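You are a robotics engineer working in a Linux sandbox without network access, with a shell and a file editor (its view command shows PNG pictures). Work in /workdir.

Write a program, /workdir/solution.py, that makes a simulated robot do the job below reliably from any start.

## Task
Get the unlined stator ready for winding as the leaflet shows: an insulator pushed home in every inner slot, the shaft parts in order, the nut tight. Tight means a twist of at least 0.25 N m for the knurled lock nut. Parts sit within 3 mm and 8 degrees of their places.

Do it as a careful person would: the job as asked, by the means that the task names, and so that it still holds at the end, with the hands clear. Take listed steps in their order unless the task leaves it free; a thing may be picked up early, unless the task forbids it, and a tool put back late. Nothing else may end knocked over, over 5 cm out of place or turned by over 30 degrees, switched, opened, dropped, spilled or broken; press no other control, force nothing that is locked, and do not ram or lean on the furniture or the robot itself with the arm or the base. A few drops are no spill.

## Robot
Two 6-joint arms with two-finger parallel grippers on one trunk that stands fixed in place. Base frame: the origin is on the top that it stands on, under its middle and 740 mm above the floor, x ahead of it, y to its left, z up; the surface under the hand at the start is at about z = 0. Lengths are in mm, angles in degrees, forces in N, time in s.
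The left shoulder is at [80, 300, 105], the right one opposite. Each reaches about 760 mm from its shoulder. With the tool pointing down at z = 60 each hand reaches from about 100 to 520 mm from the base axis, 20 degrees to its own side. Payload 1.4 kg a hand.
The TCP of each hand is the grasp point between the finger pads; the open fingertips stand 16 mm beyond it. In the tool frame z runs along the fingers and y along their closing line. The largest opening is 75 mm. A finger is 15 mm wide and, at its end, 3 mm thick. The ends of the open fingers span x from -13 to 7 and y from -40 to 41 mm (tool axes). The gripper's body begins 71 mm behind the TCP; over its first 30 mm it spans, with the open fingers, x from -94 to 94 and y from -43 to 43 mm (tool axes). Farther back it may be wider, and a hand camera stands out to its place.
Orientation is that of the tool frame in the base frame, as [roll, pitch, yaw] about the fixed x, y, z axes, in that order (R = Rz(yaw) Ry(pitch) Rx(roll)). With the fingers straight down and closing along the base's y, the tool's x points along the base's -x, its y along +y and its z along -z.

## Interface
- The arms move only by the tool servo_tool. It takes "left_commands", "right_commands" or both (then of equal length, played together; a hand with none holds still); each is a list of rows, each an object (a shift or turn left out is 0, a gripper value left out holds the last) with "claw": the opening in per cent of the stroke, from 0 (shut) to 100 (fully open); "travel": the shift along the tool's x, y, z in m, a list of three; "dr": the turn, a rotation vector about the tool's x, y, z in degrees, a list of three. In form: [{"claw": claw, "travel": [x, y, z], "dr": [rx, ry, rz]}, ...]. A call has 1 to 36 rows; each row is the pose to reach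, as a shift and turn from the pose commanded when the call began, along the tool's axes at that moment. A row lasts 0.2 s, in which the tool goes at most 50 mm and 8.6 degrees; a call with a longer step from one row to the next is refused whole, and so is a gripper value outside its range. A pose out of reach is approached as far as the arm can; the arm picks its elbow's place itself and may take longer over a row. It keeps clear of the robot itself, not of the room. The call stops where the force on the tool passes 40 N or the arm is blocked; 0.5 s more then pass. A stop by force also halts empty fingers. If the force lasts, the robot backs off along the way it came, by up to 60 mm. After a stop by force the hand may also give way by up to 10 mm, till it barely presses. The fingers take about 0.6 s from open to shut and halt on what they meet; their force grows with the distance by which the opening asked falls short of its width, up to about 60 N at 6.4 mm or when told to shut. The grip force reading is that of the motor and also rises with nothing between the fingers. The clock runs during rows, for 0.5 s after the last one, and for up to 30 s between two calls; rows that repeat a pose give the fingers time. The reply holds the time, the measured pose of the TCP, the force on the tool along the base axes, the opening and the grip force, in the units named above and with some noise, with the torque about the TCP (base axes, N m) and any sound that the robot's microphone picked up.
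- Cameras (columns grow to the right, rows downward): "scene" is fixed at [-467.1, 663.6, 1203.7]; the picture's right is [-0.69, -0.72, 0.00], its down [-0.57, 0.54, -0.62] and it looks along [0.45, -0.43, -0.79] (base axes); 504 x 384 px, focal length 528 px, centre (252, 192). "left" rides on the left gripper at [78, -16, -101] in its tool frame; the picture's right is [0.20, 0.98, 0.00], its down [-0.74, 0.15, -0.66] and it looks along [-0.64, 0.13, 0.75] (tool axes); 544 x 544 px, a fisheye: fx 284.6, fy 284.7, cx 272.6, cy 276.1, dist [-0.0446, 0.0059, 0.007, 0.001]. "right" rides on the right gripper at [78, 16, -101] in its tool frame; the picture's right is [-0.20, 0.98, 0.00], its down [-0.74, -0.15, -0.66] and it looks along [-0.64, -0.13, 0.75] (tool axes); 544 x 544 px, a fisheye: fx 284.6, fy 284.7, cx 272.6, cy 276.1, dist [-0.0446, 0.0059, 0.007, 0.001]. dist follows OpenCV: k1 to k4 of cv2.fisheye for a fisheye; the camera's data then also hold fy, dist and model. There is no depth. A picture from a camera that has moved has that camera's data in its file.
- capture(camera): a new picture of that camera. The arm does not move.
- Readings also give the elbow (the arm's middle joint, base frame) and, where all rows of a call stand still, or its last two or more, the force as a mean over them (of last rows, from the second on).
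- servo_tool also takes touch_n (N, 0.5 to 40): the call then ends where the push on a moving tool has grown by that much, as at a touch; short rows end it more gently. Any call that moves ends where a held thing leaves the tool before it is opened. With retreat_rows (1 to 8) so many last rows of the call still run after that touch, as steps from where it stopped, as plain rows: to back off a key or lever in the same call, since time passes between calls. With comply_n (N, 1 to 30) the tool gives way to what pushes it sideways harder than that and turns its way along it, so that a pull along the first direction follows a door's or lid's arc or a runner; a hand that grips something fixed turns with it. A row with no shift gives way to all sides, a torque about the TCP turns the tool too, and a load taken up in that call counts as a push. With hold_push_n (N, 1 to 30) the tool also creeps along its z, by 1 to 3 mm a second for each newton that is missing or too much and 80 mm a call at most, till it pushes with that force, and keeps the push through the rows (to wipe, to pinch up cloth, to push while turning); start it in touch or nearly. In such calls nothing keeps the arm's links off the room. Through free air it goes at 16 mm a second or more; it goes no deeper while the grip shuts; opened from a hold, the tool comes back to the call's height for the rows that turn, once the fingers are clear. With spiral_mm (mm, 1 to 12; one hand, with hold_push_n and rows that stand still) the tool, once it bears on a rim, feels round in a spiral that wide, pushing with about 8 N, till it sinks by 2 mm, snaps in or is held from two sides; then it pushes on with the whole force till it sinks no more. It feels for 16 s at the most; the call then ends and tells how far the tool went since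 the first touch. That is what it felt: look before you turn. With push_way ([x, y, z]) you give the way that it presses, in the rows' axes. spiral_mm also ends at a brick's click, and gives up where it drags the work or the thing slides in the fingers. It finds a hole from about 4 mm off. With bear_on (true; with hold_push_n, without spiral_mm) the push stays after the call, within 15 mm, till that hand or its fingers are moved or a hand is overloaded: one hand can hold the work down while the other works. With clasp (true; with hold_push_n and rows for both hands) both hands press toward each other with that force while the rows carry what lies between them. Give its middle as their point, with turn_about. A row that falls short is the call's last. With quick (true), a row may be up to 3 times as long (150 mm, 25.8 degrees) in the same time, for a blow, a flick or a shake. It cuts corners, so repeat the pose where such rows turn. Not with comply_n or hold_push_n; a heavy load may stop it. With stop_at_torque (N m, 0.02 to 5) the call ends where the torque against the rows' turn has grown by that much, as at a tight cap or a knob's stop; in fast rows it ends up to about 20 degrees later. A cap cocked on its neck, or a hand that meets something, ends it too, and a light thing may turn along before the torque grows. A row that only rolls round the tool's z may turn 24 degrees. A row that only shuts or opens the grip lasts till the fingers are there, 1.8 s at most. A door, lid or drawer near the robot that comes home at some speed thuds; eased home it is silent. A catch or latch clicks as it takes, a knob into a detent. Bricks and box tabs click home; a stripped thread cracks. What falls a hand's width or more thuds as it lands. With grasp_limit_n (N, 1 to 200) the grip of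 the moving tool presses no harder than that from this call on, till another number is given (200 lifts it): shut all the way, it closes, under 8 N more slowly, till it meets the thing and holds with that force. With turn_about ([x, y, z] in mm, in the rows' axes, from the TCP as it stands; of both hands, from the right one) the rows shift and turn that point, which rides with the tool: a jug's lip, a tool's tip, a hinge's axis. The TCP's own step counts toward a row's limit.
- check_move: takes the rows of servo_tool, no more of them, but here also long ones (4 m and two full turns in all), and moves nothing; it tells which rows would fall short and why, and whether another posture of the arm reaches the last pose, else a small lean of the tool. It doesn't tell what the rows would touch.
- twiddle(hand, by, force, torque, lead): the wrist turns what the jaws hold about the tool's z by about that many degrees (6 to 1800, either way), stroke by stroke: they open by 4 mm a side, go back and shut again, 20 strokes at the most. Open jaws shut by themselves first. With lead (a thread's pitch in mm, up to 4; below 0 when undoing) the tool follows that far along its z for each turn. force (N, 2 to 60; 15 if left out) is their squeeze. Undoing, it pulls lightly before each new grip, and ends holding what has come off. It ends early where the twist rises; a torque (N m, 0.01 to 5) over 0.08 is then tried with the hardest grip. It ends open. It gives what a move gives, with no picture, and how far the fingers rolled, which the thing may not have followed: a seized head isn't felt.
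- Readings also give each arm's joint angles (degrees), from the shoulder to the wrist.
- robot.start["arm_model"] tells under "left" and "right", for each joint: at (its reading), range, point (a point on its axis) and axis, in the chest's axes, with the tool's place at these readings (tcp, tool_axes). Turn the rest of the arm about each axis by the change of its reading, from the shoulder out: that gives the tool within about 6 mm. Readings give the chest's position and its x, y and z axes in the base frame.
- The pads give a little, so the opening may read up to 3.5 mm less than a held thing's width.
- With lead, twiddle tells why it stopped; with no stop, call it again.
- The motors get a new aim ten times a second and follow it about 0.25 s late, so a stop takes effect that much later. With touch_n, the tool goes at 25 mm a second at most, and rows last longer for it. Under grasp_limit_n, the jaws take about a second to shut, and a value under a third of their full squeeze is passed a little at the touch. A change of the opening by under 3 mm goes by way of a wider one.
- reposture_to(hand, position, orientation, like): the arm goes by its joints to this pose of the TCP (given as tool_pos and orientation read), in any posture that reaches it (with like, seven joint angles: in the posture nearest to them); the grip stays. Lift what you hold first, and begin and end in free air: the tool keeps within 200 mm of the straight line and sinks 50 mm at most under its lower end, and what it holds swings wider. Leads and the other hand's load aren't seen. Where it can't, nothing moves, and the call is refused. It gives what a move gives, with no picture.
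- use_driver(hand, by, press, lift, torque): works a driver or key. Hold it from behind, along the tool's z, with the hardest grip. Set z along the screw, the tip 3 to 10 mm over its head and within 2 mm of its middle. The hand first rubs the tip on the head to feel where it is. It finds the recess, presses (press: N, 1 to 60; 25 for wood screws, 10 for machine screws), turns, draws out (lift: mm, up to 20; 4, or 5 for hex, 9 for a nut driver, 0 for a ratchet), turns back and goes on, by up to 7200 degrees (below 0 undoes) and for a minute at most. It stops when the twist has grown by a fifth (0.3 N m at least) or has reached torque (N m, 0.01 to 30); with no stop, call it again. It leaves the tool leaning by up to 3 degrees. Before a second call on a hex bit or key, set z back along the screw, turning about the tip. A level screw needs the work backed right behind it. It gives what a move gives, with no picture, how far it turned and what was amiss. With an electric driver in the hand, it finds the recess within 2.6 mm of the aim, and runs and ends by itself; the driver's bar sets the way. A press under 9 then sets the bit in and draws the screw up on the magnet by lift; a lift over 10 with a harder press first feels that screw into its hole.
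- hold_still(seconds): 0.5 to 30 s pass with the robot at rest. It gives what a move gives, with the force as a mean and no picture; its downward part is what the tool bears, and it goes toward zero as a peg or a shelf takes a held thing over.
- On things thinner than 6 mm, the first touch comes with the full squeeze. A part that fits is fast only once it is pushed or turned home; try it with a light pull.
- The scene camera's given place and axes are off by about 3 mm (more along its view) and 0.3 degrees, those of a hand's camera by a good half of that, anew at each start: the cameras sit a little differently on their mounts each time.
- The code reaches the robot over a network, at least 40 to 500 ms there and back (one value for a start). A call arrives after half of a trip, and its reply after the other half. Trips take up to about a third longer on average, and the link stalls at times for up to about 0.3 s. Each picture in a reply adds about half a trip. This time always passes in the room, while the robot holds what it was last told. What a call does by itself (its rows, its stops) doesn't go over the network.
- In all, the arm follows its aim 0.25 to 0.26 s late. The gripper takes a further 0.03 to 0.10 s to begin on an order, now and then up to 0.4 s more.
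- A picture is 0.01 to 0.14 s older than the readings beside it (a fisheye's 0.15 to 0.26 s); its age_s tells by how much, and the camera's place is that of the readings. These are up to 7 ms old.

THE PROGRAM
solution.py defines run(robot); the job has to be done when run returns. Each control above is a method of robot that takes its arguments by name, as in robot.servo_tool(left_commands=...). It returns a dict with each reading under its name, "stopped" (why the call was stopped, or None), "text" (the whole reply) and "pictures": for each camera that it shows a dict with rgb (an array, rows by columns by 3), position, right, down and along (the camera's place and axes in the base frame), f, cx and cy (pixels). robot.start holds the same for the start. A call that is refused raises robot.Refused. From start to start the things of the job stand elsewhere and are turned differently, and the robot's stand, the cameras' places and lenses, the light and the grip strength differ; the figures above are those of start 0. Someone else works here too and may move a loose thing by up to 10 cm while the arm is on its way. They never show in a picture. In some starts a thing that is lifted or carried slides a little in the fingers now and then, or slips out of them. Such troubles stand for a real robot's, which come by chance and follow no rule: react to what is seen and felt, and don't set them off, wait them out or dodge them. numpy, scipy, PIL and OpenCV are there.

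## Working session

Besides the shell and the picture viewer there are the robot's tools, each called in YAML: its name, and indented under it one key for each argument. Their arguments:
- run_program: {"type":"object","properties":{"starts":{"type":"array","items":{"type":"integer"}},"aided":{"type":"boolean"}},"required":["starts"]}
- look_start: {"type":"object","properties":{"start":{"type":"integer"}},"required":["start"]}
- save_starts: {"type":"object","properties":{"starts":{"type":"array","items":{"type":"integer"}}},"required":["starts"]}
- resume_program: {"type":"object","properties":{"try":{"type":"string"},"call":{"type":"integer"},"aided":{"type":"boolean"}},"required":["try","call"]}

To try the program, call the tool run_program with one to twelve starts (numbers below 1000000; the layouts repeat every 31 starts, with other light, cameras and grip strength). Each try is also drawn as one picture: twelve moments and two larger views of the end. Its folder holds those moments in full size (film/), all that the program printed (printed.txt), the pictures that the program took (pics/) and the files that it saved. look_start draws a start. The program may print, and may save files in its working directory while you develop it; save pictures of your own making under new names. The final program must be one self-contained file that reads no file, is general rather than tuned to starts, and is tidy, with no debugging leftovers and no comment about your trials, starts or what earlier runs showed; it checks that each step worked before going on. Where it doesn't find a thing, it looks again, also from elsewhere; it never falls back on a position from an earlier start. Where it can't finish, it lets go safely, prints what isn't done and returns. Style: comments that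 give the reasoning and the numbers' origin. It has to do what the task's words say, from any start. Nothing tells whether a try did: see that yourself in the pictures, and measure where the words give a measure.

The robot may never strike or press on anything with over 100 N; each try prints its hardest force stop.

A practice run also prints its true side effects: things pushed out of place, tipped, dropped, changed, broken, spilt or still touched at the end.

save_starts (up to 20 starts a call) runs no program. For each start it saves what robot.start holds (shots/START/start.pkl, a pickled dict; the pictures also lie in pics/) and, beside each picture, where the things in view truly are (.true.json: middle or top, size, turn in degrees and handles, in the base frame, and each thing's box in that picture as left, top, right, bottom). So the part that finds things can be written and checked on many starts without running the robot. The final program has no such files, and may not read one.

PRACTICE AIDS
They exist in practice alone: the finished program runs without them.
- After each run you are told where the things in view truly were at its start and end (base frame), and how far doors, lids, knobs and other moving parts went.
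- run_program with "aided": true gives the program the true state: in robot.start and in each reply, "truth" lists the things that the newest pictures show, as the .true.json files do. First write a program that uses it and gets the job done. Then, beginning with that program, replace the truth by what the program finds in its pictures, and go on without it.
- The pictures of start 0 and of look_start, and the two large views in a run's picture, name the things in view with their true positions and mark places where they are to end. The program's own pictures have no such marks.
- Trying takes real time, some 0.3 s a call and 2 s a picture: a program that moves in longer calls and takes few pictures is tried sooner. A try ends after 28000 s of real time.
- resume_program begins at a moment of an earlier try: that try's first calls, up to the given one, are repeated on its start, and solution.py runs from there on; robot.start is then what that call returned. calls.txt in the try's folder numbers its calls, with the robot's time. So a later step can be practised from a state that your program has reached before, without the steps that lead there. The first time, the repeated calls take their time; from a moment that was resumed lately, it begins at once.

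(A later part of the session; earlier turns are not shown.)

```bash
cd /workdir && ls -la . src dev tmp | head -120 && cat mk.sh && wc -l src/*.py
```

```text
.:
total 68
drwxr-xr-x  9 agent agent  4096 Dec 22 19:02 .
drwxr-xr-x 22 root  root   4096 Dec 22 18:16 ..
drwxr-xr-x  2 agent agent  4096 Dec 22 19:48 dev
-rwxr-xr-x  1 agent agent   284 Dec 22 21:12 mk.sh
drwxr-xr-x  2 agent agent  4096 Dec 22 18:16 pics
drwxr-xr-x 25 agent agent  4096 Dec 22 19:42 runs
drwxr-xr-x 33 agent agent  4096 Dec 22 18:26 shots
-rw-r--r--  1 agent agent 28215 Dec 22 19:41 solution.py
drwxr-xr-x  2 agent agent  4096 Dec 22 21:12 src
drwxr-xr-x  3 agent agent  4096 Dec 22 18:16 start0
drwxr-xr-x  2 agent agent  4096 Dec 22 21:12 tmp

dev:
total 80
drwxr-xr-x 2 agent agent 4096 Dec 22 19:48 .
drwxr-xr-x 9 agent agent 4096 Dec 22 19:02 ..
-rw-r--r-- 1 agent agent 1731 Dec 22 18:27 base0.py
-rw-r--r-- 1 agent agent 4662 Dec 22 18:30 base1.py
-rw-r--r-- 1 agent agent 4163 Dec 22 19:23 common.py
-rw-r--r-- 1 agent agent  724 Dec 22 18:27 exp1.py
-rw-r--r-- 1 agent agent  988 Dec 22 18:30 exp2.py
-rw-r--r-- 1 agent agent 1301 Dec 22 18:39 exp3.py
-rw-r--r-- 1 agent agent  660 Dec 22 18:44 exp4.py
-rw-r--r-- 1 agent agent  768 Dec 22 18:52 exp5.py
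-rw-r--r-- 1 agent agent 1142 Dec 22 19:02 exp6.py
-rw-r--r-- 1 agent agent 1338 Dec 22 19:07 exp7.py
-rw-r--r-- 1 agent agent 2552 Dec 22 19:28 exp8.py
-rw-r--r-- 1 agent agent 1749 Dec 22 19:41 exp9.py
-rw-r--r-- 1 agent agent 1091 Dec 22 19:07 hooks.py
-rw-r--r-- 1 agent agent 1113 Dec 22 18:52 load.py
-rw-r--r-- 1 agent agent 2867 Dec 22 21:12 off.py
-rw-r--r-- 1 agent agent 1664 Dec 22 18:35 vis0.py

src:
total 84
drwxr-xr-x 2 agent agent  4096 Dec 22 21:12 .
drwxr-xr-x 9 agent agent  4096 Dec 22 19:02 ..
-rw-r--r-- 1 agent agent  5196 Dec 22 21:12 a_geometry.py
-rw-r--r-- 1 agent agent  5696 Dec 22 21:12 b_shapes.py
-rw-r--r-- 1 agent agent  8046 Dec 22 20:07 c_vision.py
-rw-r--r-- 1 agent agent  7000 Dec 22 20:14 d_parts.py
-rw-r--r-- 1 agent agent  7365 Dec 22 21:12 e_arm.py
-rw-r--r-- 1 agent agent  2020 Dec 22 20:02 f_calibrate.py
-rw-r--r-- 1 agent agent 15650 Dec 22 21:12 g_scene.py
-rw-r--r-- 1 agent agent 15539 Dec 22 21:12 h_plan.py

tmp:
total 13896
drwxr-xr-x 2 agent agent    4096 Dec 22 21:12 .
drwxr-xr-x 9 agent agent    4096 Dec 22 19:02 ..
-rw-r--r-- 1 agent agent 1671762 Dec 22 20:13 a.png
-rw-r--r-- 1 agent agent 2415748 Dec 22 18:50 b.png
-rw-r--r-- 1 agent agent    1078 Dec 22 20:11 cmd.py
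-rw-r--r-- 1 agent agent    1522 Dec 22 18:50 cov.py
-rw-r--r-- 1 agent agent     353 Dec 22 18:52 cov2.py
-rw-r--r-- 1 agent agent    1743 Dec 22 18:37 fit.py
-rw-r--r-- 1 agent agent    2165 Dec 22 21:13 g1.txt
-rw-r--r-- 1 agent agent    2186 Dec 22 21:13 g2.txt
-rw-r--r-- 1 agent agent    2363 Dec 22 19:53 gen.py
-rw-r--r-- 1 agent agent    2445 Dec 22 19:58 gen2.py
-rw-r--r-- 1 agent agent     471 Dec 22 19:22 k.py
-rw-r--r-- 1 agent agent     855 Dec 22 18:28 kin.py
-rw-r--r-- 1 agent agent   77919 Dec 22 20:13 lay.pkl
-rw-r--r-- 1 agent agent    1386 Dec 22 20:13 lay.py
-rw-r--r-- 1 agent agent     446 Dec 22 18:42 leaf.py
-rw-r--r-- 1 agent agent    1587 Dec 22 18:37 lm.py
-rw-r--r-- 1 agent agent 2673324 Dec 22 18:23 m0.png
-rw-r--r-- 1 agent agent 2600697 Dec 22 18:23 m1.png
-rw-r--r-- 1 agent agent 2652021 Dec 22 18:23 m2.png
-rw-r--r-- 1 agent agent  876786 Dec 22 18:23 m3.png
-rw-r--r-- 1 agent agent     702 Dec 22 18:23 mont.py
-rw-r--r-- 1 agent agent  393517 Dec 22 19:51 obs.pkl
-rw-r--r-- 1 agent agent    2286 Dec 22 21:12 p1.py
-rw-r--r-- 1 agent agent    2589 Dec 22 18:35 ring.py
-rw-r--r-- 1 agent agent   19534 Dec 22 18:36 rings.pkl
-rw-r--r-- 1 agent agent  344092 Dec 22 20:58 s0.png
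-rw-r--r-- 1 agent agent  339092 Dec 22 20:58 s1.png
-rw-r--r-- 1 agent agent    1866 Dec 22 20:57 s1.py
-rw-r--r-- 1 agent agent     569 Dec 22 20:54 s2.py
-rw-r--r-- 1 agent agent     895 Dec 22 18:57 t.py
-rw-r--r-- 1 agent agent     563 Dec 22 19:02 t2.py
-rw-r--r-- 1 agent agent    1032 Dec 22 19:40 t3.py
-rw-r--r-- 1 agent agent     519 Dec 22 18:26 tab.py
-rw-r--r-- 1 agent agent    1084 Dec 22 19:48 v.py
-rw-r--r-- 1 agent agent    1055 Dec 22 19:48 v2.py
-rw-r--r-- 1 agent agent    1508 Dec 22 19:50 v3.py
-rw-r--r-- 1 agent agent     676 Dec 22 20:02 v4.py
-rw-r--r-- 1 agent agent     390 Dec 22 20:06 v5.py
-rw-r--r-- 1 agent agent     919 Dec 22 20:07 v6.py
-rw-r--r-- 1 agent agent     682 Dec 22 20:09 v7.py
-rw-r--r-- 1 agent agent    1256 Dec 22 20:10 v8.py
-rw-r--r-- 1 agent agent     878 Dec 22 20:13 v9.py
-rw-r--r-- 1 agent agent    2368 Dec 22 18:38 zs.pkl
#!/bin/sh
# usage: mk.sh [dev files...]   (no arguments: the clean final build)
cd /workdir
if [ $# -eq 0 ]; then cat src/*.py | grep -v '#DBG$' > solution.py; else cat src/*.py "$@" > solution.py; fi
python3 -c "import ast;ast.parse(open('solution.py').read())" && wc -l solution.py
  159 src/a_geometry.py
  120 src/b_shapes.py
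  169 src/c_vision.py
  142 src/d_parts.py
  148 src/e_arm.py
   46 src/f_calibrate.py
  274 src/g_scene.py
  285 src/h_plan.py
 1343 total
```

```bash
cd /workdir && cat src/a_geometry.py src/b_shapes.py
```

```text
import collections
import functools
import itertools
import math

import cv2
import numpy as np
from scipy.optimize import least_squares, linear_sum_assignment
from scipy.spatial import ConvexHull
from scipy.spatial.transform import Rotation

# Lengths are in mm and angles in degrees throughout.

# ---------------------------------------------------------------- geometry

UP = np.array([0.0, 0.0, 1.0])
DOWN = np.diag([-1.0, 1.0, -1.0])      # tool axes with the fingers straight down


def rot_x(a):
    c, s = math.cos(math.radians(a)), math.sin(math.radians(a))
    return np.array([[1, 0, 0], [0, c, -s], [0, s, c]])


def rot_y(a):
    c, s = math.cos(math.radians(a)), math.sin(math.radians(a))
    return np.array([[c, 0, s], [0, 1, 0], [-s, 0, c]])


def rot_z(a):
    c, s = math.cos(math.radians(a)), math.sin(math.radians(a))
    return np.array([[c, -s, 0], [s, c, 0], [0, 0, 1]])


def from_rotvec(v):
    return cv2.Rodrigues(np.radians(np.asarray(v, float)))[0]


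def to_rotvec(R):
    return Rotation.from_matrix(R).as_rotvec(degrees=True)


def norm(v):
    return float(np.linalg.norm(v))


def wrap(a, period=360.0):
    return (a + period / 2) % period - period / 2


def heading(v):
    return math.degrees(math.atan2(v[1], v[0]))


def polar(radius, angle):
    a = np.radians(angle)
    return np.stack([radius * np.cos(a), radius * np.sin(a), 0 * a * radius], -1)


class Pose:
    """A rigid frame: place p and axes R (as columns)."""

    def __init__(self, p, R=np.eye(3)):
        self.p, self.R = np.array(p, float), R

    def __mul__(self, other):
        return Pose(self.p + self.R @ other.p, self.R @ other.R)

    def inv(self):
        return Pose(-self.R.T @ self.p, self.R.T)

    def out(self, points):
        """Points given in this frame, in the parent frame."""
        return np.asarray(points, float) @ self.R.T + self.p

    def into(self, points):
        return (np.asarray(points, float) - self.p) @ self.R

    def moved(self, shift):
        return Pose(self.p + shift, self.R)

    def nudged(self, x):
        """Shifted by x[:3] and turned about its own origin by the rotation vector x[3:]."""
        return Pose(self.p + x[:3], from_rotvec(x[3:6]) @ self.R)

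    def toward(self, other, t):
        turn = from_rotvec(t * to_rotvec(other.R @ self.R.T))
        return Pose(self.p + t * (other.p - self.p), turn @ self.R)

    def apart(self, other):
        return norm(self.p - other.p), norm(to_rotvec(self.R @ other.R.T))


# -------------------------------------------------------------- kinematics
# Link lengths and joint ranges are those of robot.start["arm_model"], taken at the
# readings (0, 0, 90, 0, 90, 0). The two arms mirror each other; side is +1 for the left.

JOINT_LOW = np.array([-148.0, -88, 2, -88, 2, -118])
JOINT_HIGH = np.array([173.0, 118, 175, 88, 178, 118])
FLANGE = np.array([[0, 0, 1.0], [0, 1, 0], [-1, 0, 0]])


def shoulder(side):
    return np.array([60.0, 300.0 * side, 105.0])


def chain(side, q):
    """The tool's pose, a point on each joint's axis, and the axes."""
    R1 = rot_z(-side * q[0])
    p2 = shoulder(side) + 20 * R1[:, 0]
    p3 = p2 + 264 * (R1 @ rot_y(q[1]))[:, 2]
    p4 = p3 + R1 @ rot_y(q[1] + q[2] - 90) @ [245, 0, 60]
    R4 = R1 @ rot_y(q[1] + q[2] + q[3] - 90)
    p5 = p4 + 74 * R4[:, 0]
    R5 = R4 @ rot_z(side * (q[4] - 90))
    R6 = R5 @ rot_x(-side * q[5])
    axes = [-side * UP, R1[:, 1], R1[:, 1], R1[:, 1], side * R4[:, 2], -side * R5[:, 0]]
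    return (Pose(p5 + R6 @ [166.3, 0, -44], R6 @ FLANGE),
            np.array([shoulder(side), p2, p3, p4, p5, p5]), np.array(axes))


def forward(side, q):
    return chain(side, q)[0]


def inverse(side, pose):
    """Joint angles (elbow up) for a tool pose, or None if it lies too far off."""
    wrist = pose.p - 166.3 * pose.R[:, 2] - 44 * pose.R[:, 0] - shoulder(side)
    azimuth = heading(wrist)
    M = rot_z(-azimuth) @ pose.R @ FLANGE.T
    pitch = wrap(heading([M[0, 0], -M[2, 0]]) - 90) + 90
    sway = math.degrees(math.asin(max(-1.0, min(1.0, M[1, 0]))))
    M = rot_z(-sway) @ rot_y(-pitch) @ M
    r = math.hypot(wrist[0], wrist[1]) - 20 - 74 * math.cos(math.radians(pitch))
    z = wrist[2] + 74 * math.sin(math.radians(pitch))
    span = math.hypot(r, z)
    cosine = (264 ** 2 + span ** 2 - 245 ** 2 - 60 ** 2) / (2 * 264 * span)
    if abs(cosine) > 1:
        return None
    q2 = math.atan2(r, z) - math.acos(cosine)
    forearm = heading([r - 264 * math.sin(q2), 264 * math.cos(q2) - z]) + heading([245, 60])
    q2 = math.degrees(q2)
    return np.array([-side * azimuth, q2, forearm - q2 + 90, pitch - forearm,
                     90 + side * sway, -side * heading([M[1, 1], M[2, 1]])])


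def joint_room(q):
    """Degrees left before the nearest end of a joint's range."""
    return -180.0 if q is None else float(min((q - JOINT_LOW).min(), (JOINT_HIGH - q).min()))


def camera_mount(side):
    """The hand camera in the tool frame, as specified."""
    u, _, v = np.linalg.svd([[0.2030 * side, -0.7385, -0.6430],
                             [0.9792, 0.1535 * side, 0.1328 * side],
                             [0.0, -0.6566, 0.7543]])
    return Pose([78.0, -16.0 * side, -101.0], u @ v)


# ------------------------------------------------------------------ shapes
# Sizes were measured in hand-camera pictures, against the arms' own travel.

SLOTS = 14
SLOT_STEP = 360.0 / SLOTS
CORE_RADIUS, CORE_BOTTOM, CORE_TOP = 76.0, 58.0, 78.5
EYELET_CIRCLE, EYELET_RADIUS, EYELET_Z = 65.6, 5.3, 79.8     # the white liners of the outer slots
SLOT_CIRCLE = 50.1                     # the middle of each inner slot's wide end
SHAFT_RADIUS, SHAFT_TOP = 7.5, 164.0
EYELETS = polar(EYELET_CIRCLE, np.arange(SLOTS) * SLOT_STEP) + EYELET_Z * UP


def circle(radius):
    return polar(radius, np.arange(0, 360, 10.0))


def teardrop(radius):
    """An insulator's outline round the middle of its wide end; the narrow end lies toward -x."""
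    flank = 90 + TAPER
    return np.r_[polar(radius, np.linspace(-flank, flank, 15)),
                 polar(radius - 3.1, np.linspace(flank, 360 - flank, 9)) - [TEARDROP_LENGTH, 0, 0]]


def resting_axes(down):
    """The axes of a part that rests with this direction of its own frame down."""
    down = np.array(down) / norm(down)
    axis = np.cross(UP, down)
    return from_rotvec((axis / norm(axis) if norm(axis) else np.array([1, 0, 0]))
                       * math.degrees(math.acos(-down[2])))


class Shape:
    """A kind of part. Its frame has the origin in its foot and z along its bore.

    tint weighs the logs of red, green and blue so that the part is lighter than all that lies
    round it, by about contrast; downs are the directions on which it can rest.
    """

    def __init__(self, name, layers, bore, tint, contrast, downs, period=0.0):
        self.name, self.bore, self.tint, self.contrast, self.period = name, bore, tint, contrast, period
        self.solids = [np.r_[outline + low * UP, outline + high * UP] for outline, low, high in layers]
        self.corners = np.concatenate(self.solids)
        self.middle = (self.corners.min(0) + self.corners.max(0)) / 2
        self.height, self.radius = self.corners[:, 2].max(), self.corners[:, 0].max()
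        self.rests = [resting_axes(down) for down in downs]

    def resting(self, R, middle, floor):
        """The pose with these axes that has its middle over that point and lies on the floor."""
        p = middle - R @ self.middle
        return Pose([p[0], p[1], floor - (self.corners @ R[2]).min()], R)


def ring(name, diameter, height, bore, tint, contrast, period=0.0):
    return Shape(name, [(circle(diameter / 2), 0, height)], circle(bore / 2), tint, contrast,
                 [(0, 0, -1), (1, 0, 0)], period)


TEARDROP_LENGTH, TAPER = 11.9, 15.0    # between the middles of the two round ends; a flank's slant
BODY_LENGTH = 21.5                     # what goes into the slot; the cuff stays above the core
WHITE = (0.5, -2.0, 2.5)
# Lying, an insulator rests on its cuff and its foot, so 3.7 degrees off level.
INSULATOR = Shape("insulator", [(teardrop(7.4), BODY_LENGTH, 32.0), (teardrop(6.0), 0.8, BODY_LENGTH)],
                  teardrop(4.8), WHITE, 0.5,
                  [(0, 0, -1), (-0.26, 0.97, -0.065), (-0.26, -0.97, -0.065), (1, 0, -0.065), (0, 0, 1)], 360.0)
GUARD = ring("red hub guard", 52, 12, 19.5, (1, -1, 0), 0.9)
SPACER = ring("brass spacer", 24.5, 34, 15.5, (0.6, 0.4, -1), 0.7)
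PLATE = ring("green index plate", 53, 10, 15.5, (-0.3, 1.6, -0.8), 0.6, SLOT_STEP)
COLLAR = ring("black collar", 30, 20, 15.5, (0.8, -1.8, 0), 1.0)
NUT = ring("lock nut", 36, 14, 15.0, (1.0, -1.2, 1.2), 0.5)
SHAFT_PARTS = [GUARD, SPACER, PLATE, COLLAR, NUT]      # in the leaflet's order


class Solids:
    """Some convex bodies, each given by its corners."""

    def __init__(self, bodies):
        faces = [np.unique(ConvexHull(body).equations.round(5), axis=0) for body in bodies]
        self.corners, self.faces = np.concatenate(bodies), np.concatenate(faces)
        self.firsts = np.cumsum([0] + [len(f) for f in faces[:-1]])

    def outside(self, points):
        return points @ self.faces[:, :3].T + self.faces[:, 3]

    def gap(self, points):
        """How far the nearest of these points is from the bodies, or a little less."""
        return float(np.maximum.reduceat(self.outside(points), self.firsts, 1).min()) if len(points) else 99.0

    def hide(self, eye, points, margin):
        """Which points lie behind one of the bodies, grown by margin, as seen from eye."""
        near, far = self.outside(eye) - margin, self.outside(points) - margin
        cross = near / (near - far + 1e-9)
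        enter = np.maximum.reduceat(np.where(far < near, cross, 0), self.firsts, 1)
        leave = np.minimum.reduceat(np.where(far >= near, cross, 1), self.firsts, 1)
        return (enter < np.minimum(leave, 1)).any(1)


def block(xs, ys, zs):
    return np.array(list(itertools.product(xs, ys, zs)), float)


def finger_bodies(opening):
    """The fingers in the tool frame: flat wedges, 3 mm thick at the tip and 25 mm at the root."""
    profile = [(4, 16), (10, -65), (-97, -65), (-97, -53), (-9, 16)]
    finger = np.array([(x, opening / 2 + thick * (3 + 0.28 * (16 - z)), z) for x, z in profile for thick in (0, 1)])
    return [finger, finger * [1, -1, 1], block((-100, 10), (-43, 43), (-65, -101))]


@functools.cache
def fingers(opening):
    return Solids(finger_bodies(opening))


@functools.cache
def hand(side, opening):
    """The whole hand in the tool frame: fingers and palm, wrist, camera and its stalk."""
    wrist = np.array([[x - 44, y, z] for x, y, _ in polar(36.0, np.arange(0, 360, 45.0)) for z in (-100, -200)])
    return Solids(finger_bodies(opening) + [wrist, block((68, 110), (-31 * side, -side), (-97, -139)),
                                            block((-20, 72), (-31 * side, 15 * side), (-108, -139))])
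```

```bash
cd /workdir && cat src/e_arm.py src/h_plan.py
```

```text
# -------------------------------------------------------------------- arms

# Friction holds a moving joint this far behind its command (measured from the readings).
FRICTION_LAG = np.array([0.25, 0.6, 0.5, 0.45, 0.5, 0.4])
# What may be wrong with an arm's readings, with the usual value and the spread of each, as fitted
# to hand-camera pictures: joint offsets, play in the gears, sag per N m of weight, the camera's
# seat (mm, degrees), and the shift and tilt of the whole arm.
OFFSET, PLAY, SAG, SEAT, FOOT = slice(0, 6), slice(6, 12), slice(12, 18), slice(18, 24), slice(24, 29)
USUAL_ERROR = np.r_[[0, 0.25, 0.15, 0, 0, 0], [0.1, 0.04, 0.01, 0.01, 0.06, 0.01],
                    [0, 0.04, 0, 0.34, 0.76, 0], [0, 0, 0, 0, 0, 0], [0, 0, 0.5, -0.1, -0.55]]
ERROR_SPREAD = np.r_[[0.5, 0.4, 0.3, 3.0, 2.2, 2.5], [0.04] * 6, [0.01, 0.03, 0.04, 0.15, 0.15, 0.01],
                     [1.8, 1.6, 1.8, 0.15, 0.15, 0.15], [0.9, 1.1, 1.1, 0.2, 0.25]]
# In this posture the errors turn the tool but hardly shift it, as if the arms were zeroed there.
HOME = np.array([0.5, 25.1, 74.5, 81.0, 89.3, 0.5])
PARK = np.array([-60.0, -10, 92, 82, 90, 0])               # high up, and swung out to the arm's own side
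LINK_WEIGHTS = np.array([14.0, 10.0, 4.5, 4.0, 8.0])        # N, rough: the sag factors absorb the scale


def weight_torques(side, q):
    """The torque of the arm's own weight on each joint, in N m."""
    tool, points, axes = chain(side, q)
    middles = np.r_[(points[1:4] + points[2:5]) / 2, points[4] + np.outer([20, 80], tool.R[:, 2])]
    levers = np.array([LINK_WEIGHTS[max(j - 1, 0):] @ (middles[max(j - 1, 0):] - points[j]) for j in range(6)])
    return (axes[:, 1] * levers[:, 0] - axes[:, 0] * levers[:, 1]) / 1000


class Stance:
    """An arm's joint readings, with the way that each joint last went."""

    def __init__(self, side, q, way):
        self.side, self.q, self.way, self.torques = side, q, way.copy(), weight_torques(side, q)

    def angles(self, model):
        errors = model.errors
        return self.q + errors[OFFSET] - errors[PLAY] * self.way + errors[SAG] * self.torques

    def camera(self, model):
        return model.foot * forward(self.side, self.angles(model)) * model.seat


class ArmModel:
    """One guess at an arm's reading errors, with the frames that follow from it."""

    def __init__(self, side, errors):
        self.errors, self.seat = errors, camera_mount(side).nudged(errors[SEAT])
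        foot = np.r_[errors[FOOT], 0] - [0, 0, 0, 0, errors[OFFSET][1], 0]
        true_home = forward(side, Stance(side, HOME, np.zeros(6)).angles(self))
        self.foot = Pose(forward(side, HOME).p).nudged(foot) * Pose(-true_home.p)


class Arm:
    """Moves one arm in true coordinates, making up for its reading errors and its friction."""

    def __init__(self, robot, name):
        self.robot, self.name, self.side = robot, name, 1 if name == "left" else -1
        self.model = ArmModel(self.side, USUAL_ERROR)
        self.way = np.zeros(6)
        self.read(robot.start)
        self.command = self.q.copy()       # as joint readings; the robot never reports it
        self.claw = 100.0
        self.doubt = 0.0                   # what the planner adds to the cost of using this arm

    def read(self, reply):
        value = lambda key: np.array(reply[f"{self.name}_{key}"], float)
        R = Rotation.from_euler("xyz", value("orientation"), degrees=True).as_matrix()
        q = inverse(self.side, Pose(value("tool_pos"), R))
        self.q = np.delete(value("joint angles"), 2) if q is None else q
        self.force, self.torque = value("ft_force"), value("wrist_torque")
        self.opening, self.reply = float(value("grip_width")), reply

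    @property
    def angles(self):
        return Stance(self.side, self.q, self.way).angles(self.model)

    @property
    def tool(self):
        return self.place(self.angles)

    def place(self, angles):
        return self.model.foot * forward(self.side, angles)

    def solve(self, pose):
        return inverse(self.side, self.model.foot.inv() * pose)

    def reading_for(self, angles):
        """What the motors read at these true angles, the play aside."""
        return angles - self.model.errors[OFFSET] - self.model.errors[SAG] * weight_torques(self.side, angles)

    def room(self, angles):
        return -180.0 if angles is None else joint_room(angles - self.model.errors[OFFSET])

    def look(self):
        picture = self.robot.capture(camera=self.name)["pictures"][self.name]
        u, _, v = np.linalg.svd(np.array([picture[k] for k in ("right", "down", "along")]).T)
        q = inverse(self.side, Pose(picture["position"], u @ v) * camera_mount(self.side).inv())
        self.q = self.q if q is None else q
        return View(picture, self, Stance(self.side, self.q, self.way))

    def send(self, commands, **options):
        """Play these joint commands as rows. Gives False if the robot ended a call early."""
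        for first in range(0, len(commands), 36):
            origin, rows = forward(self.side, self.command).inv(), []
            for command in commands[first:first + 36]:
                step = origin * forward(self.side, command)
                rows.append({"travel": (step.p / 1000).tolist(), "dr": to_rotvec(step.R).tolist(),
                             "claw": self.claw})
            self.read(self.robot.servo_tool(**{f"{self.name}_commands": rows}, **options))
            self.command = command
            if self.reply["stopped"] or any("out of reach" in key for key in self.reply):
                self.resync()
                return False
        return True

    def resync(self):
        """After a stop the robot takes the pose that it has reached as its command."""
        self.command = self.q.copy()

    def follow(self, path, rest=0, trim=0.0, **options):
        """Go through these true joint angles, a row each, and rest for some rows at the last."""
        commands, turned = [], self.angles
        for angles in path:
            moved = abs(angles - turned) > 0.15
            self.way = np.where(moved, np.sign(angles - turned), self.way)
            turned = np.where(moved, angles, turned)
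            command = self.reading_for(angles) + (FRICTION_LAG + self.model.errors[PLAY]) * self.way + trim
            commands.append(np.clip(command, JOINT_LOW + 0.3, JOINT_HIGH - 0.3))
        return self.send(self.within_row_limits(commands) + commands[-1:] * rest, **options)

    def within_row_limits(self, commands):
        rows = [self.command]
        for command in commands:
            last = rows[-1]
            shift, turn = forward(self.side, last).apart(forward(self.side, command))
            count = max(1, math.ceil(shift / 44), math.ceil(turn / 8))
            rows += [last + (command - last) * (i + 1) / count for i in range(count)]
        return rows[1:]

    def line(self, start, goal, step):
        """Joint angles along a straight line of the tool, in steps of that many mm."""
        shift, turn = start.apart(goal)
        count = max(1, math.ceil(shift / step), math.ceil(turn / 7))
        return [self.solve(start.toward(goal, (i + 1) / count)) for i in range(count)]

    def grip(self, opening, rows=1, **options):
        self.claw = float(np.clip(opening / 0.75, 0, 100))
        return self.send([self.command] * rows, **options)


# ---------------------------------------------------------------- planning

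PINCH = np.array([-3.0, 0.0, 11.0])             # the middle of the pads near their tips, in the tool frame
FINGERTIP = block((-9, 4), (0,), (16,))
# An arm's own shoulder and upper arm, which turn with its first two joints.
HOUSING = np.r_[block((56,), range(-48, 49, 12), range(-55, 41, 12)), block(range(-20, 56, 12), (-48, 48), (-20, 10, 40))]
UPPER_ARM = block((36,), (-32, -16, 0, 16, 32), range(20, 270, 12))
TILT, SLIDE = 11.0, 6.0                         # how a part is tilted and set off as it feels for its hole
INSERT_DEPTH = 10.0                             # deeper, the fingertips would be among the other cuffs
HOVER = 35.0                                    # from here the camera sees a held part over the shaft's top


def clearance(arm, angles, opening, cloud, load=None):
    """The least gap in mm between the hand, with its load, and these points, its own arm or the bench.

    The fingertips themselves may come down to the bench.
    """
    tool, body = arm.place(angles), hand(arm.side, round(opening))
    if norm((tool.p - shoulder(arm.side))[:2]) < 280:
        own = np.r_[HOUSING, UPPER_ARM @ rot_y(angles[1]).T + [20, 0, 0]]
        cloud = np.r_[cloud, Pose(shoulder(arm.side), rot_z(-arm.side * angles[0])).out(own)]
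    points = tool.into(cloud)
    points = points[(abs(points - [5, 0, -75]) < [135, 95, 155]).all(1)]
    bench = tool.out(body.corners[body.corners[:, 2] < 10])[:, 2].min()
    return min(body.gap(points), bench, 99.0 if load is None else load.gap(points))


def raised(arm, tool, height):
    """Joint angles that put the tool this much higher, pitched outward as far as the reach asks."""
    out = heading(tool.p - shoulder(arm.side))
    for pitch in [0] + list(range(3, 60, 3)):
        for pulled_in in (0, 1.5 * pitch):
            R = rot_z(out) @ rot_y(-pitch) @ rot_z(-out) @ tool.R
            angles = arm.solve(Pose(tool.p + height * UP - polar(pulled_in, out), R))
            if arm.room(angles) > 1:
                return angles
    return None


def between(arm, a, b, shift, turn):
    """Joint angles from a, which is left out, to b, in steps that shift and turn the tool about so far."""
    poses = [forward(arm.side, a + (b - a) * t) for t in np.linspace(0, 1, 5)]
    count = max(1, math.ceil(4 * max(max(np.divide(p.apart(q), (shift, turn))) for p, q in zip(poses, poses[1:]))))
    return [a + (b - a) * (i + 1) / count for i in range(count)]


def route(arm, goal, cloud, load=None):
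    """Corners of a way to these joint angles that keeps well clear of all, or None.

    The hand goes up from where it is, across, and down; the lowest such way with room is taken.
    """
    start, opening = arm.angles, arm.opening
    lowest = FINGERTIP if load is None else load.corners

    def gap(angles):
        return min(clearance(arm, angles, opening, cloud, load), arm.place(angles).out(lowest)[:, 2].min())

    def climb(angles, level):
        tool = arm.place(angles)
        count = math.ceil((level - tool.p[2]) / 50)
        steps = [raised(arm, tool, (level - tool.p[2]) * (i + 1) / count) for i in range(count)]
        return [angles] + [step for step in steps if step is not None]

    def shortfall(corners, need):
        return max([need - gap(q) for a, b in zip(corners, corners[1:]) for q in between(arm, a, b, 14, 5)], default=0)

    best = 9.0, None
    ends = [min(12.0, gap(angles) - 1) for angles in (start, goal)]
    for level in (0, 110, 150, 205, 245):
        up, down = climb(start, level), climb(goal, level)[::-1]
        tight = max(shortfall(up, ends[0]), shortfall(down, ends[1]), 0)
        middle = (up[-1] + down[0]) / 2
        for across in ([], [np.r_[middle[0], PARK[1:4], middle[4:]]]):
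            # The arm trails its command and cuts corners by up to 15 mm.
            short = max(2 * tight, shortfall([up[-1]] + across + [down[0]], 20.0 if level else max(12.0, min(ends))) / 2)
            if short < best[0]:
                best = short, up[1:] + across + down
            if short <= 0:
                return best[1]
    return best[1]


class Grasp:
    """A way to hold a part: the tool's pose in the part's frame, with what the jaws then span."""

    def __init__(self, shape, rest, yaw, lean, point, cost, fits=False, tip_height=None):
        """For the part resting with these axes, pinch this point of it with the hand turned by yaw and
        leaning to its camera's side. Only a grasp that fits leaves the part free to go to its place."""
        R, point = rot_z(yaw) @ rot_y(-lean) @ DOWN, rest @ point
        if tip_height is not None:
            point[2] = (shape.corners @ rest[2]).min() + tip_height - ((FINGERTIP - PINCH) @ R[2]).min()
        across = shape.corners @ rest.T @ R[:, 1]
        point += R[:, 1] * ((across.max() + across.min()) / 2 - point @ R[:, 1])
        self.tool = Pose([0, 0, 0], rest.T) * Pose(point - R @ PINCH, R)
        self.width, self.cost, self.fits = np.ptp(across), cost, fits
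        self.opening = min(75.0, self.width + 17)


@functools.cache
def grasps(shape):
    level, found = np.eye(3), []
    if shape is INSULATOR:
        # By the wide end of the cuff. On the near side of the stator the wrist can't bring the camera
        # toward the shaft, and the broad backs of the fingers need a lean of 34 degrees to clear it.
        for yaw, twist, lean in itertools.product((0, 180), (0, 13, -13), (10, 0, 18, 34)):
            found.append(Grasp(shape, level, yaw + twist, lean, [0, 0, 28.5], 0.02 * (abs(lean - 10) + abs(twist)), True))
        for yaw, lean in itertools.product((90, 270, 65, 115, 245, 295), (0, 20, 34)):
            found.append(Grasp(shape, level, yaw, lean, [-4.4, 0, 27], 0.5 + 0.02 * (lean + abs(yaw % 180 - 90))))
    else:
        # The guard is held high, so that the fingertips stay above the cuffs until it is centred.
        tip_height = 5.5 if shape is GUARD else max(2.0, shape.height - 13)
        for lean in (12, 20, 28, 0, 36):
            found.append(Grasp(shape, level, 0, lean, [0, 0, 0], 0.02 * abs(lean - 12), True, tip_height))
    for rest in shape.rests[1:4]:
        cuff = heading(rest[:, 2]) + 180
        # Leaning by 42.5 degrees the camera just clears the bench, and so do the fingers' backs
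        # once the part has been turned upright.
        found.append(Grasp(shape, rest, cuff, 42.5, [shape.middle[0], 0, max(shape.height - 6, shape.middle[2])], 0.5, tip_height=0.5))
        for turn, lean in itertools.product((0, 180, 90, 270), (0, 25)):
            found.append(Grasp(shape, rest, cuff + turn, lean, shape.middle, 0.5 + 0.02 * lean + turn % 180 / 180, tip_height=1.0))
    return found


def twins(shape, pose):
    """The poses in which a part looks the same as in this one."""
    if shape is INSULATOR:
        return [pose]
    ends = [Pose([0, 0, 0])] + [Pose(shape.height * UP, rot_x(180))] * int(pose.R[2, 2] < 0.9)
    return [pose * end * Pose([0, 0, 0], rot_z(k * SLOT_STEP)) for end in ends for k in range(SLOTS)]


def tilted(slot, tilt, outward, depth):
    """An insulator at a slot, narrow end down, with that end so far out from its place and so deep."""
    toe, R = np.array([-14.8, 0, 0]), rot_y(-tilt)
    return slot * Pose(toe + [outward, 0, -depth] - R @ toe, R)


class Step:
    """Take a thing with this arm and grasp to a slot (its number), the shaft (None) or a pose on the bench."""

    def __init__(self, thing, arm, grasp, target):
        self.thing, self.arm, self.grasp, self.target = thing, arm, grasp, target


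class Planner:
    """Chooses arm, grasp and slot. A hold is a pair of arm and grasp; costs are small where all has room."""

    def __init__(self, scene, arms):
        self.scene, self.arms = scene, arms
        self.tables, self.failed = {}, collections.Counter()

    def ease(self, arm, tools, opening, cloud, room=4.0, gap=2.5):
        """The cost of going through these tool poses, or None if the arm can't."""
        postures = []
        for tool in tools:
            postures.append(arm.solve(tool))
            if arm.room(postures[-1]) < room:
                return None
        gaps = []
        for angles in postures:
            gaps.append(clearance(arm, angles, opening, cloud))
            if gaps[-1] < gap:
                return None
        return 0.2 * max(0.0, 10 - min(gaps)) + 0.03 * max(0.0, 15 - min(map(arm.room, postures)))

    def way_out(self, shape, pose, floor):
        """The first part of the lift: straight up, but aslant from under the stator's rim."""
        off = pose.out(shape.middle) - self.scene.stator.p
        under = floor == 0 and norm(off[:2]) < CORE_RADIUS + shape.radius + 14
        return 24 * UP + polar(16.0 * under, heading(off))

    def on_bench(self, hold, shape, pose, floor, cloud, room=3.0, gap=2.5):
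        """The cheapest way for a hold to take up or put down a resting part, as (cost, tool), or None."""
        (arm, grasp), options = hold, []
        for twin in twins(shape, pose):
            tool = twin * grasp.tool
            # The jaws have to close level, on a hand that leans by 45 degrees at most.
            if abs(tool.R[2, 1]) < 0.09 and tool.R[2, 2] < -0.7 and tool.out(FINGERTIP)[:, 2].min() > floor - 1:
                cost = self.ease(arm, [tool, tool.moved(self.way_out(shape, pose, floor))], grasp.opening, cloud, room, gap)
                if cost is not None:
                    options.append((cost + grasp.cost + arm.doubt, tool))
        return min(options, key=lambda option: option[0], default=None)

    def in_slot(self, hold, k):
        (arm, grasp), slot = hold, self.scene.slot(k)
        parts = [tilted(slot, TILT, 0, 3), tilted(slot, 0, 0, INSERT_DEPTH + 2), tilted(slot, TILT, SLIDE, -12),
                 slot.moved(HOVER * UP)] + [slot * Pose([0, 0, 0], rot_z(turn)) for turn in (-7, 7)]
        return self.ease(arm, [part * grasp.tool for part in parts], 22, self.scene.fixtures(), 2.0, 3.0)

    def on_shaft(self, arm, tool_in_part, shape, turns):
        """The cost of threading a part on the shaft, for each of these turns that works."""
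        seat, cloud, costs = self.scene.seat(shape), self.scene.fixtures(), {}
        for turn in turns:
            part = seat * Pose([0, 0, 0], rot_z(turn))
            tools = [part.moved((z - seat.p[2]) * UP) * tool_in_part for z in (SHAFT_TOP + 20, SHAFT_TOP - 8, seat.p[2])]
            cost = self.ease(arm, tools, 2 * shape.radius + 4, cloud, 2.0, 2.0)
            if cost is not None:
                costs[turn] = cost
        return costs

    def goals(self, shape):
        """For each hold that can bring such a part to its place, the cost for each place."""
        key = shape, tuple(np.round(self.scene.stator.p / 6))
        if key not in self.tables:
            table = {}
            for arm, grasp in itertools.product(self.arms, grasps(shape)):
                if grasp.fits and shape is INSULATOR:
                    costs = {k: self.in_slot((arm, grasp), k) for k in range(SLOTS)}
                    table[arm, grasp] = {k: cost for k, cost in costs.items() if cost is not None}
                elif grasp.fits:
                    costs = self.on_shaft(arm, grasp.tool, shape, np.arange(SLOTS) * SLOT_STEP)
                    # The nut needs room for its strokes, too.
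                    table[arm, grasp] = {None: min(costs.values()) + (8 if shape is NUT else 1) / len(costs)} if costs else {}
            self.tables[key] = table
        table = {hold: {k: cost + hold[0].doubt + 0.7 * self.failed[hold, k] for k, cost in costs.items() if k not in self.scene.lined}
                 for hold, costs in self.tables[key].items()}
        return {hold: costs for hold, costs in table.items() if costs}

    def pickups(self, thing, holds):
        cloud = self.scene.obstacles(thing)
        ways = {hold: self.on_bench(hold, thing.shape, thing.pose, thing.floor, cloud) for hold in holds}
        return {hold: way[0] + self.failed[thing, hold] for hold, way in ways.items() if way is not None}

    def direct(self, things, last_arm):
        """The best step that brings one of these things straight to its place, or None.

        Things and places are matched as a whole, so that few are left for which a regrasp is needed.
        """
        goals = self.goals(things[0].shape)
        places = list({k for costs in goals.values() for k in costs})
        none = 20.0
        costs, holds = np.full((len(things), len(places)), none), {}
        for i, thing in enumerate(things):
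            for hold, cost in self.pickups(thing, goals).items():
                for j, k in enumerate(places):
                    if cost + goals[hold].get(k, none) < costs[i, j]:
                        costs[i, j], holds[i, j] = cost + goals[hold][k], hold
        pairs = [pair for pair in zip(*linear_sum_assignment(costs)) if pair in holds]
        if not pairs:
            return None
        i, j = min(pairs, key=lambda pair: costs[pair] + 1.5 * (holds[pair][0] is not last_arm) + 2 * things[pair[0]].failures)
        return Step(things[i], *holds[i, j], places[j])

    def stages(self, thing, upright_only=False):
        """Poses on free spots of the bench in which the thing can wait for another grasp."""
        shape = thing.shape
        rests = [np.eye(3)] + [thing.pose.R] * int(not thing.upright and not upright_only)
        return [shape.resting(rot_z(yaw) @ R, spot, 0.0) for spot in self.scene.free_spots(thing) for R in rests
                for yaw in range(0, 360 if shape is INSULATOR or R[2, 2] < 0.9 else 1, 30)]

    def relay(self, thing):
        """The first step of the shortest chain of regrasps that ends with the thing in its place, or None."""
        goals, stages, cloud = self.goals(thing.shape), self.stages(thing), self.scene.obstacles(thing)
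        holds = list(itertools.product(self.arms, grasps(thing.shape)))

        @functools.cache
        def cost_at(hold, stage):
            way = self.on_bench(hold, thing.shape, stage, 0.0, cloud, 8.0, 5.0)
            return math.inf if way is None else way[0]

        def cheapest(options):
            return min(options, key=lambda option: option[0], default=(math.inf, None))

        in_hand = {hold: (cost, None) for hold, cost in self.pickups(thing, holds).items()}
        for _ in range(3):
            put_down = {stage: cheapest((cost + cost_at(hold, stage), first or Step(thing, *hold, stage))
                                        for hold, (cost, first) in in_hand.items()) for stage in stages}
            put_down = {stage: option for stage, option in put_down.items() if option[0] < math.inf}
            cost, first = cheapest((cost + cost_at(hold, stage) + min(goals[hold].values()), first)
                                   for stage, (cost, first) in put_down.items() for hold in goals)
            if cost < math.inf:
                return first
            in_hand = {hold: cheapest((cost + cost_at(hold, stage), first) for stage, (cost, first) in put_down.items())
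                       for hold in holds}
            in_hand = {hold: option for hold, option in in_hand.items() if option[0] < math.inf}
        return None

    def next_step(self, shape, last_arm):
        things = sorted((t for t in self.scene.things if t.shape is shape), key=lambda t: (t.failures, not t.upright))
        step = self.direct(things, last_arm) if things else None
        for thing in things:
            step = step or self.relay(thing)
        return step
```

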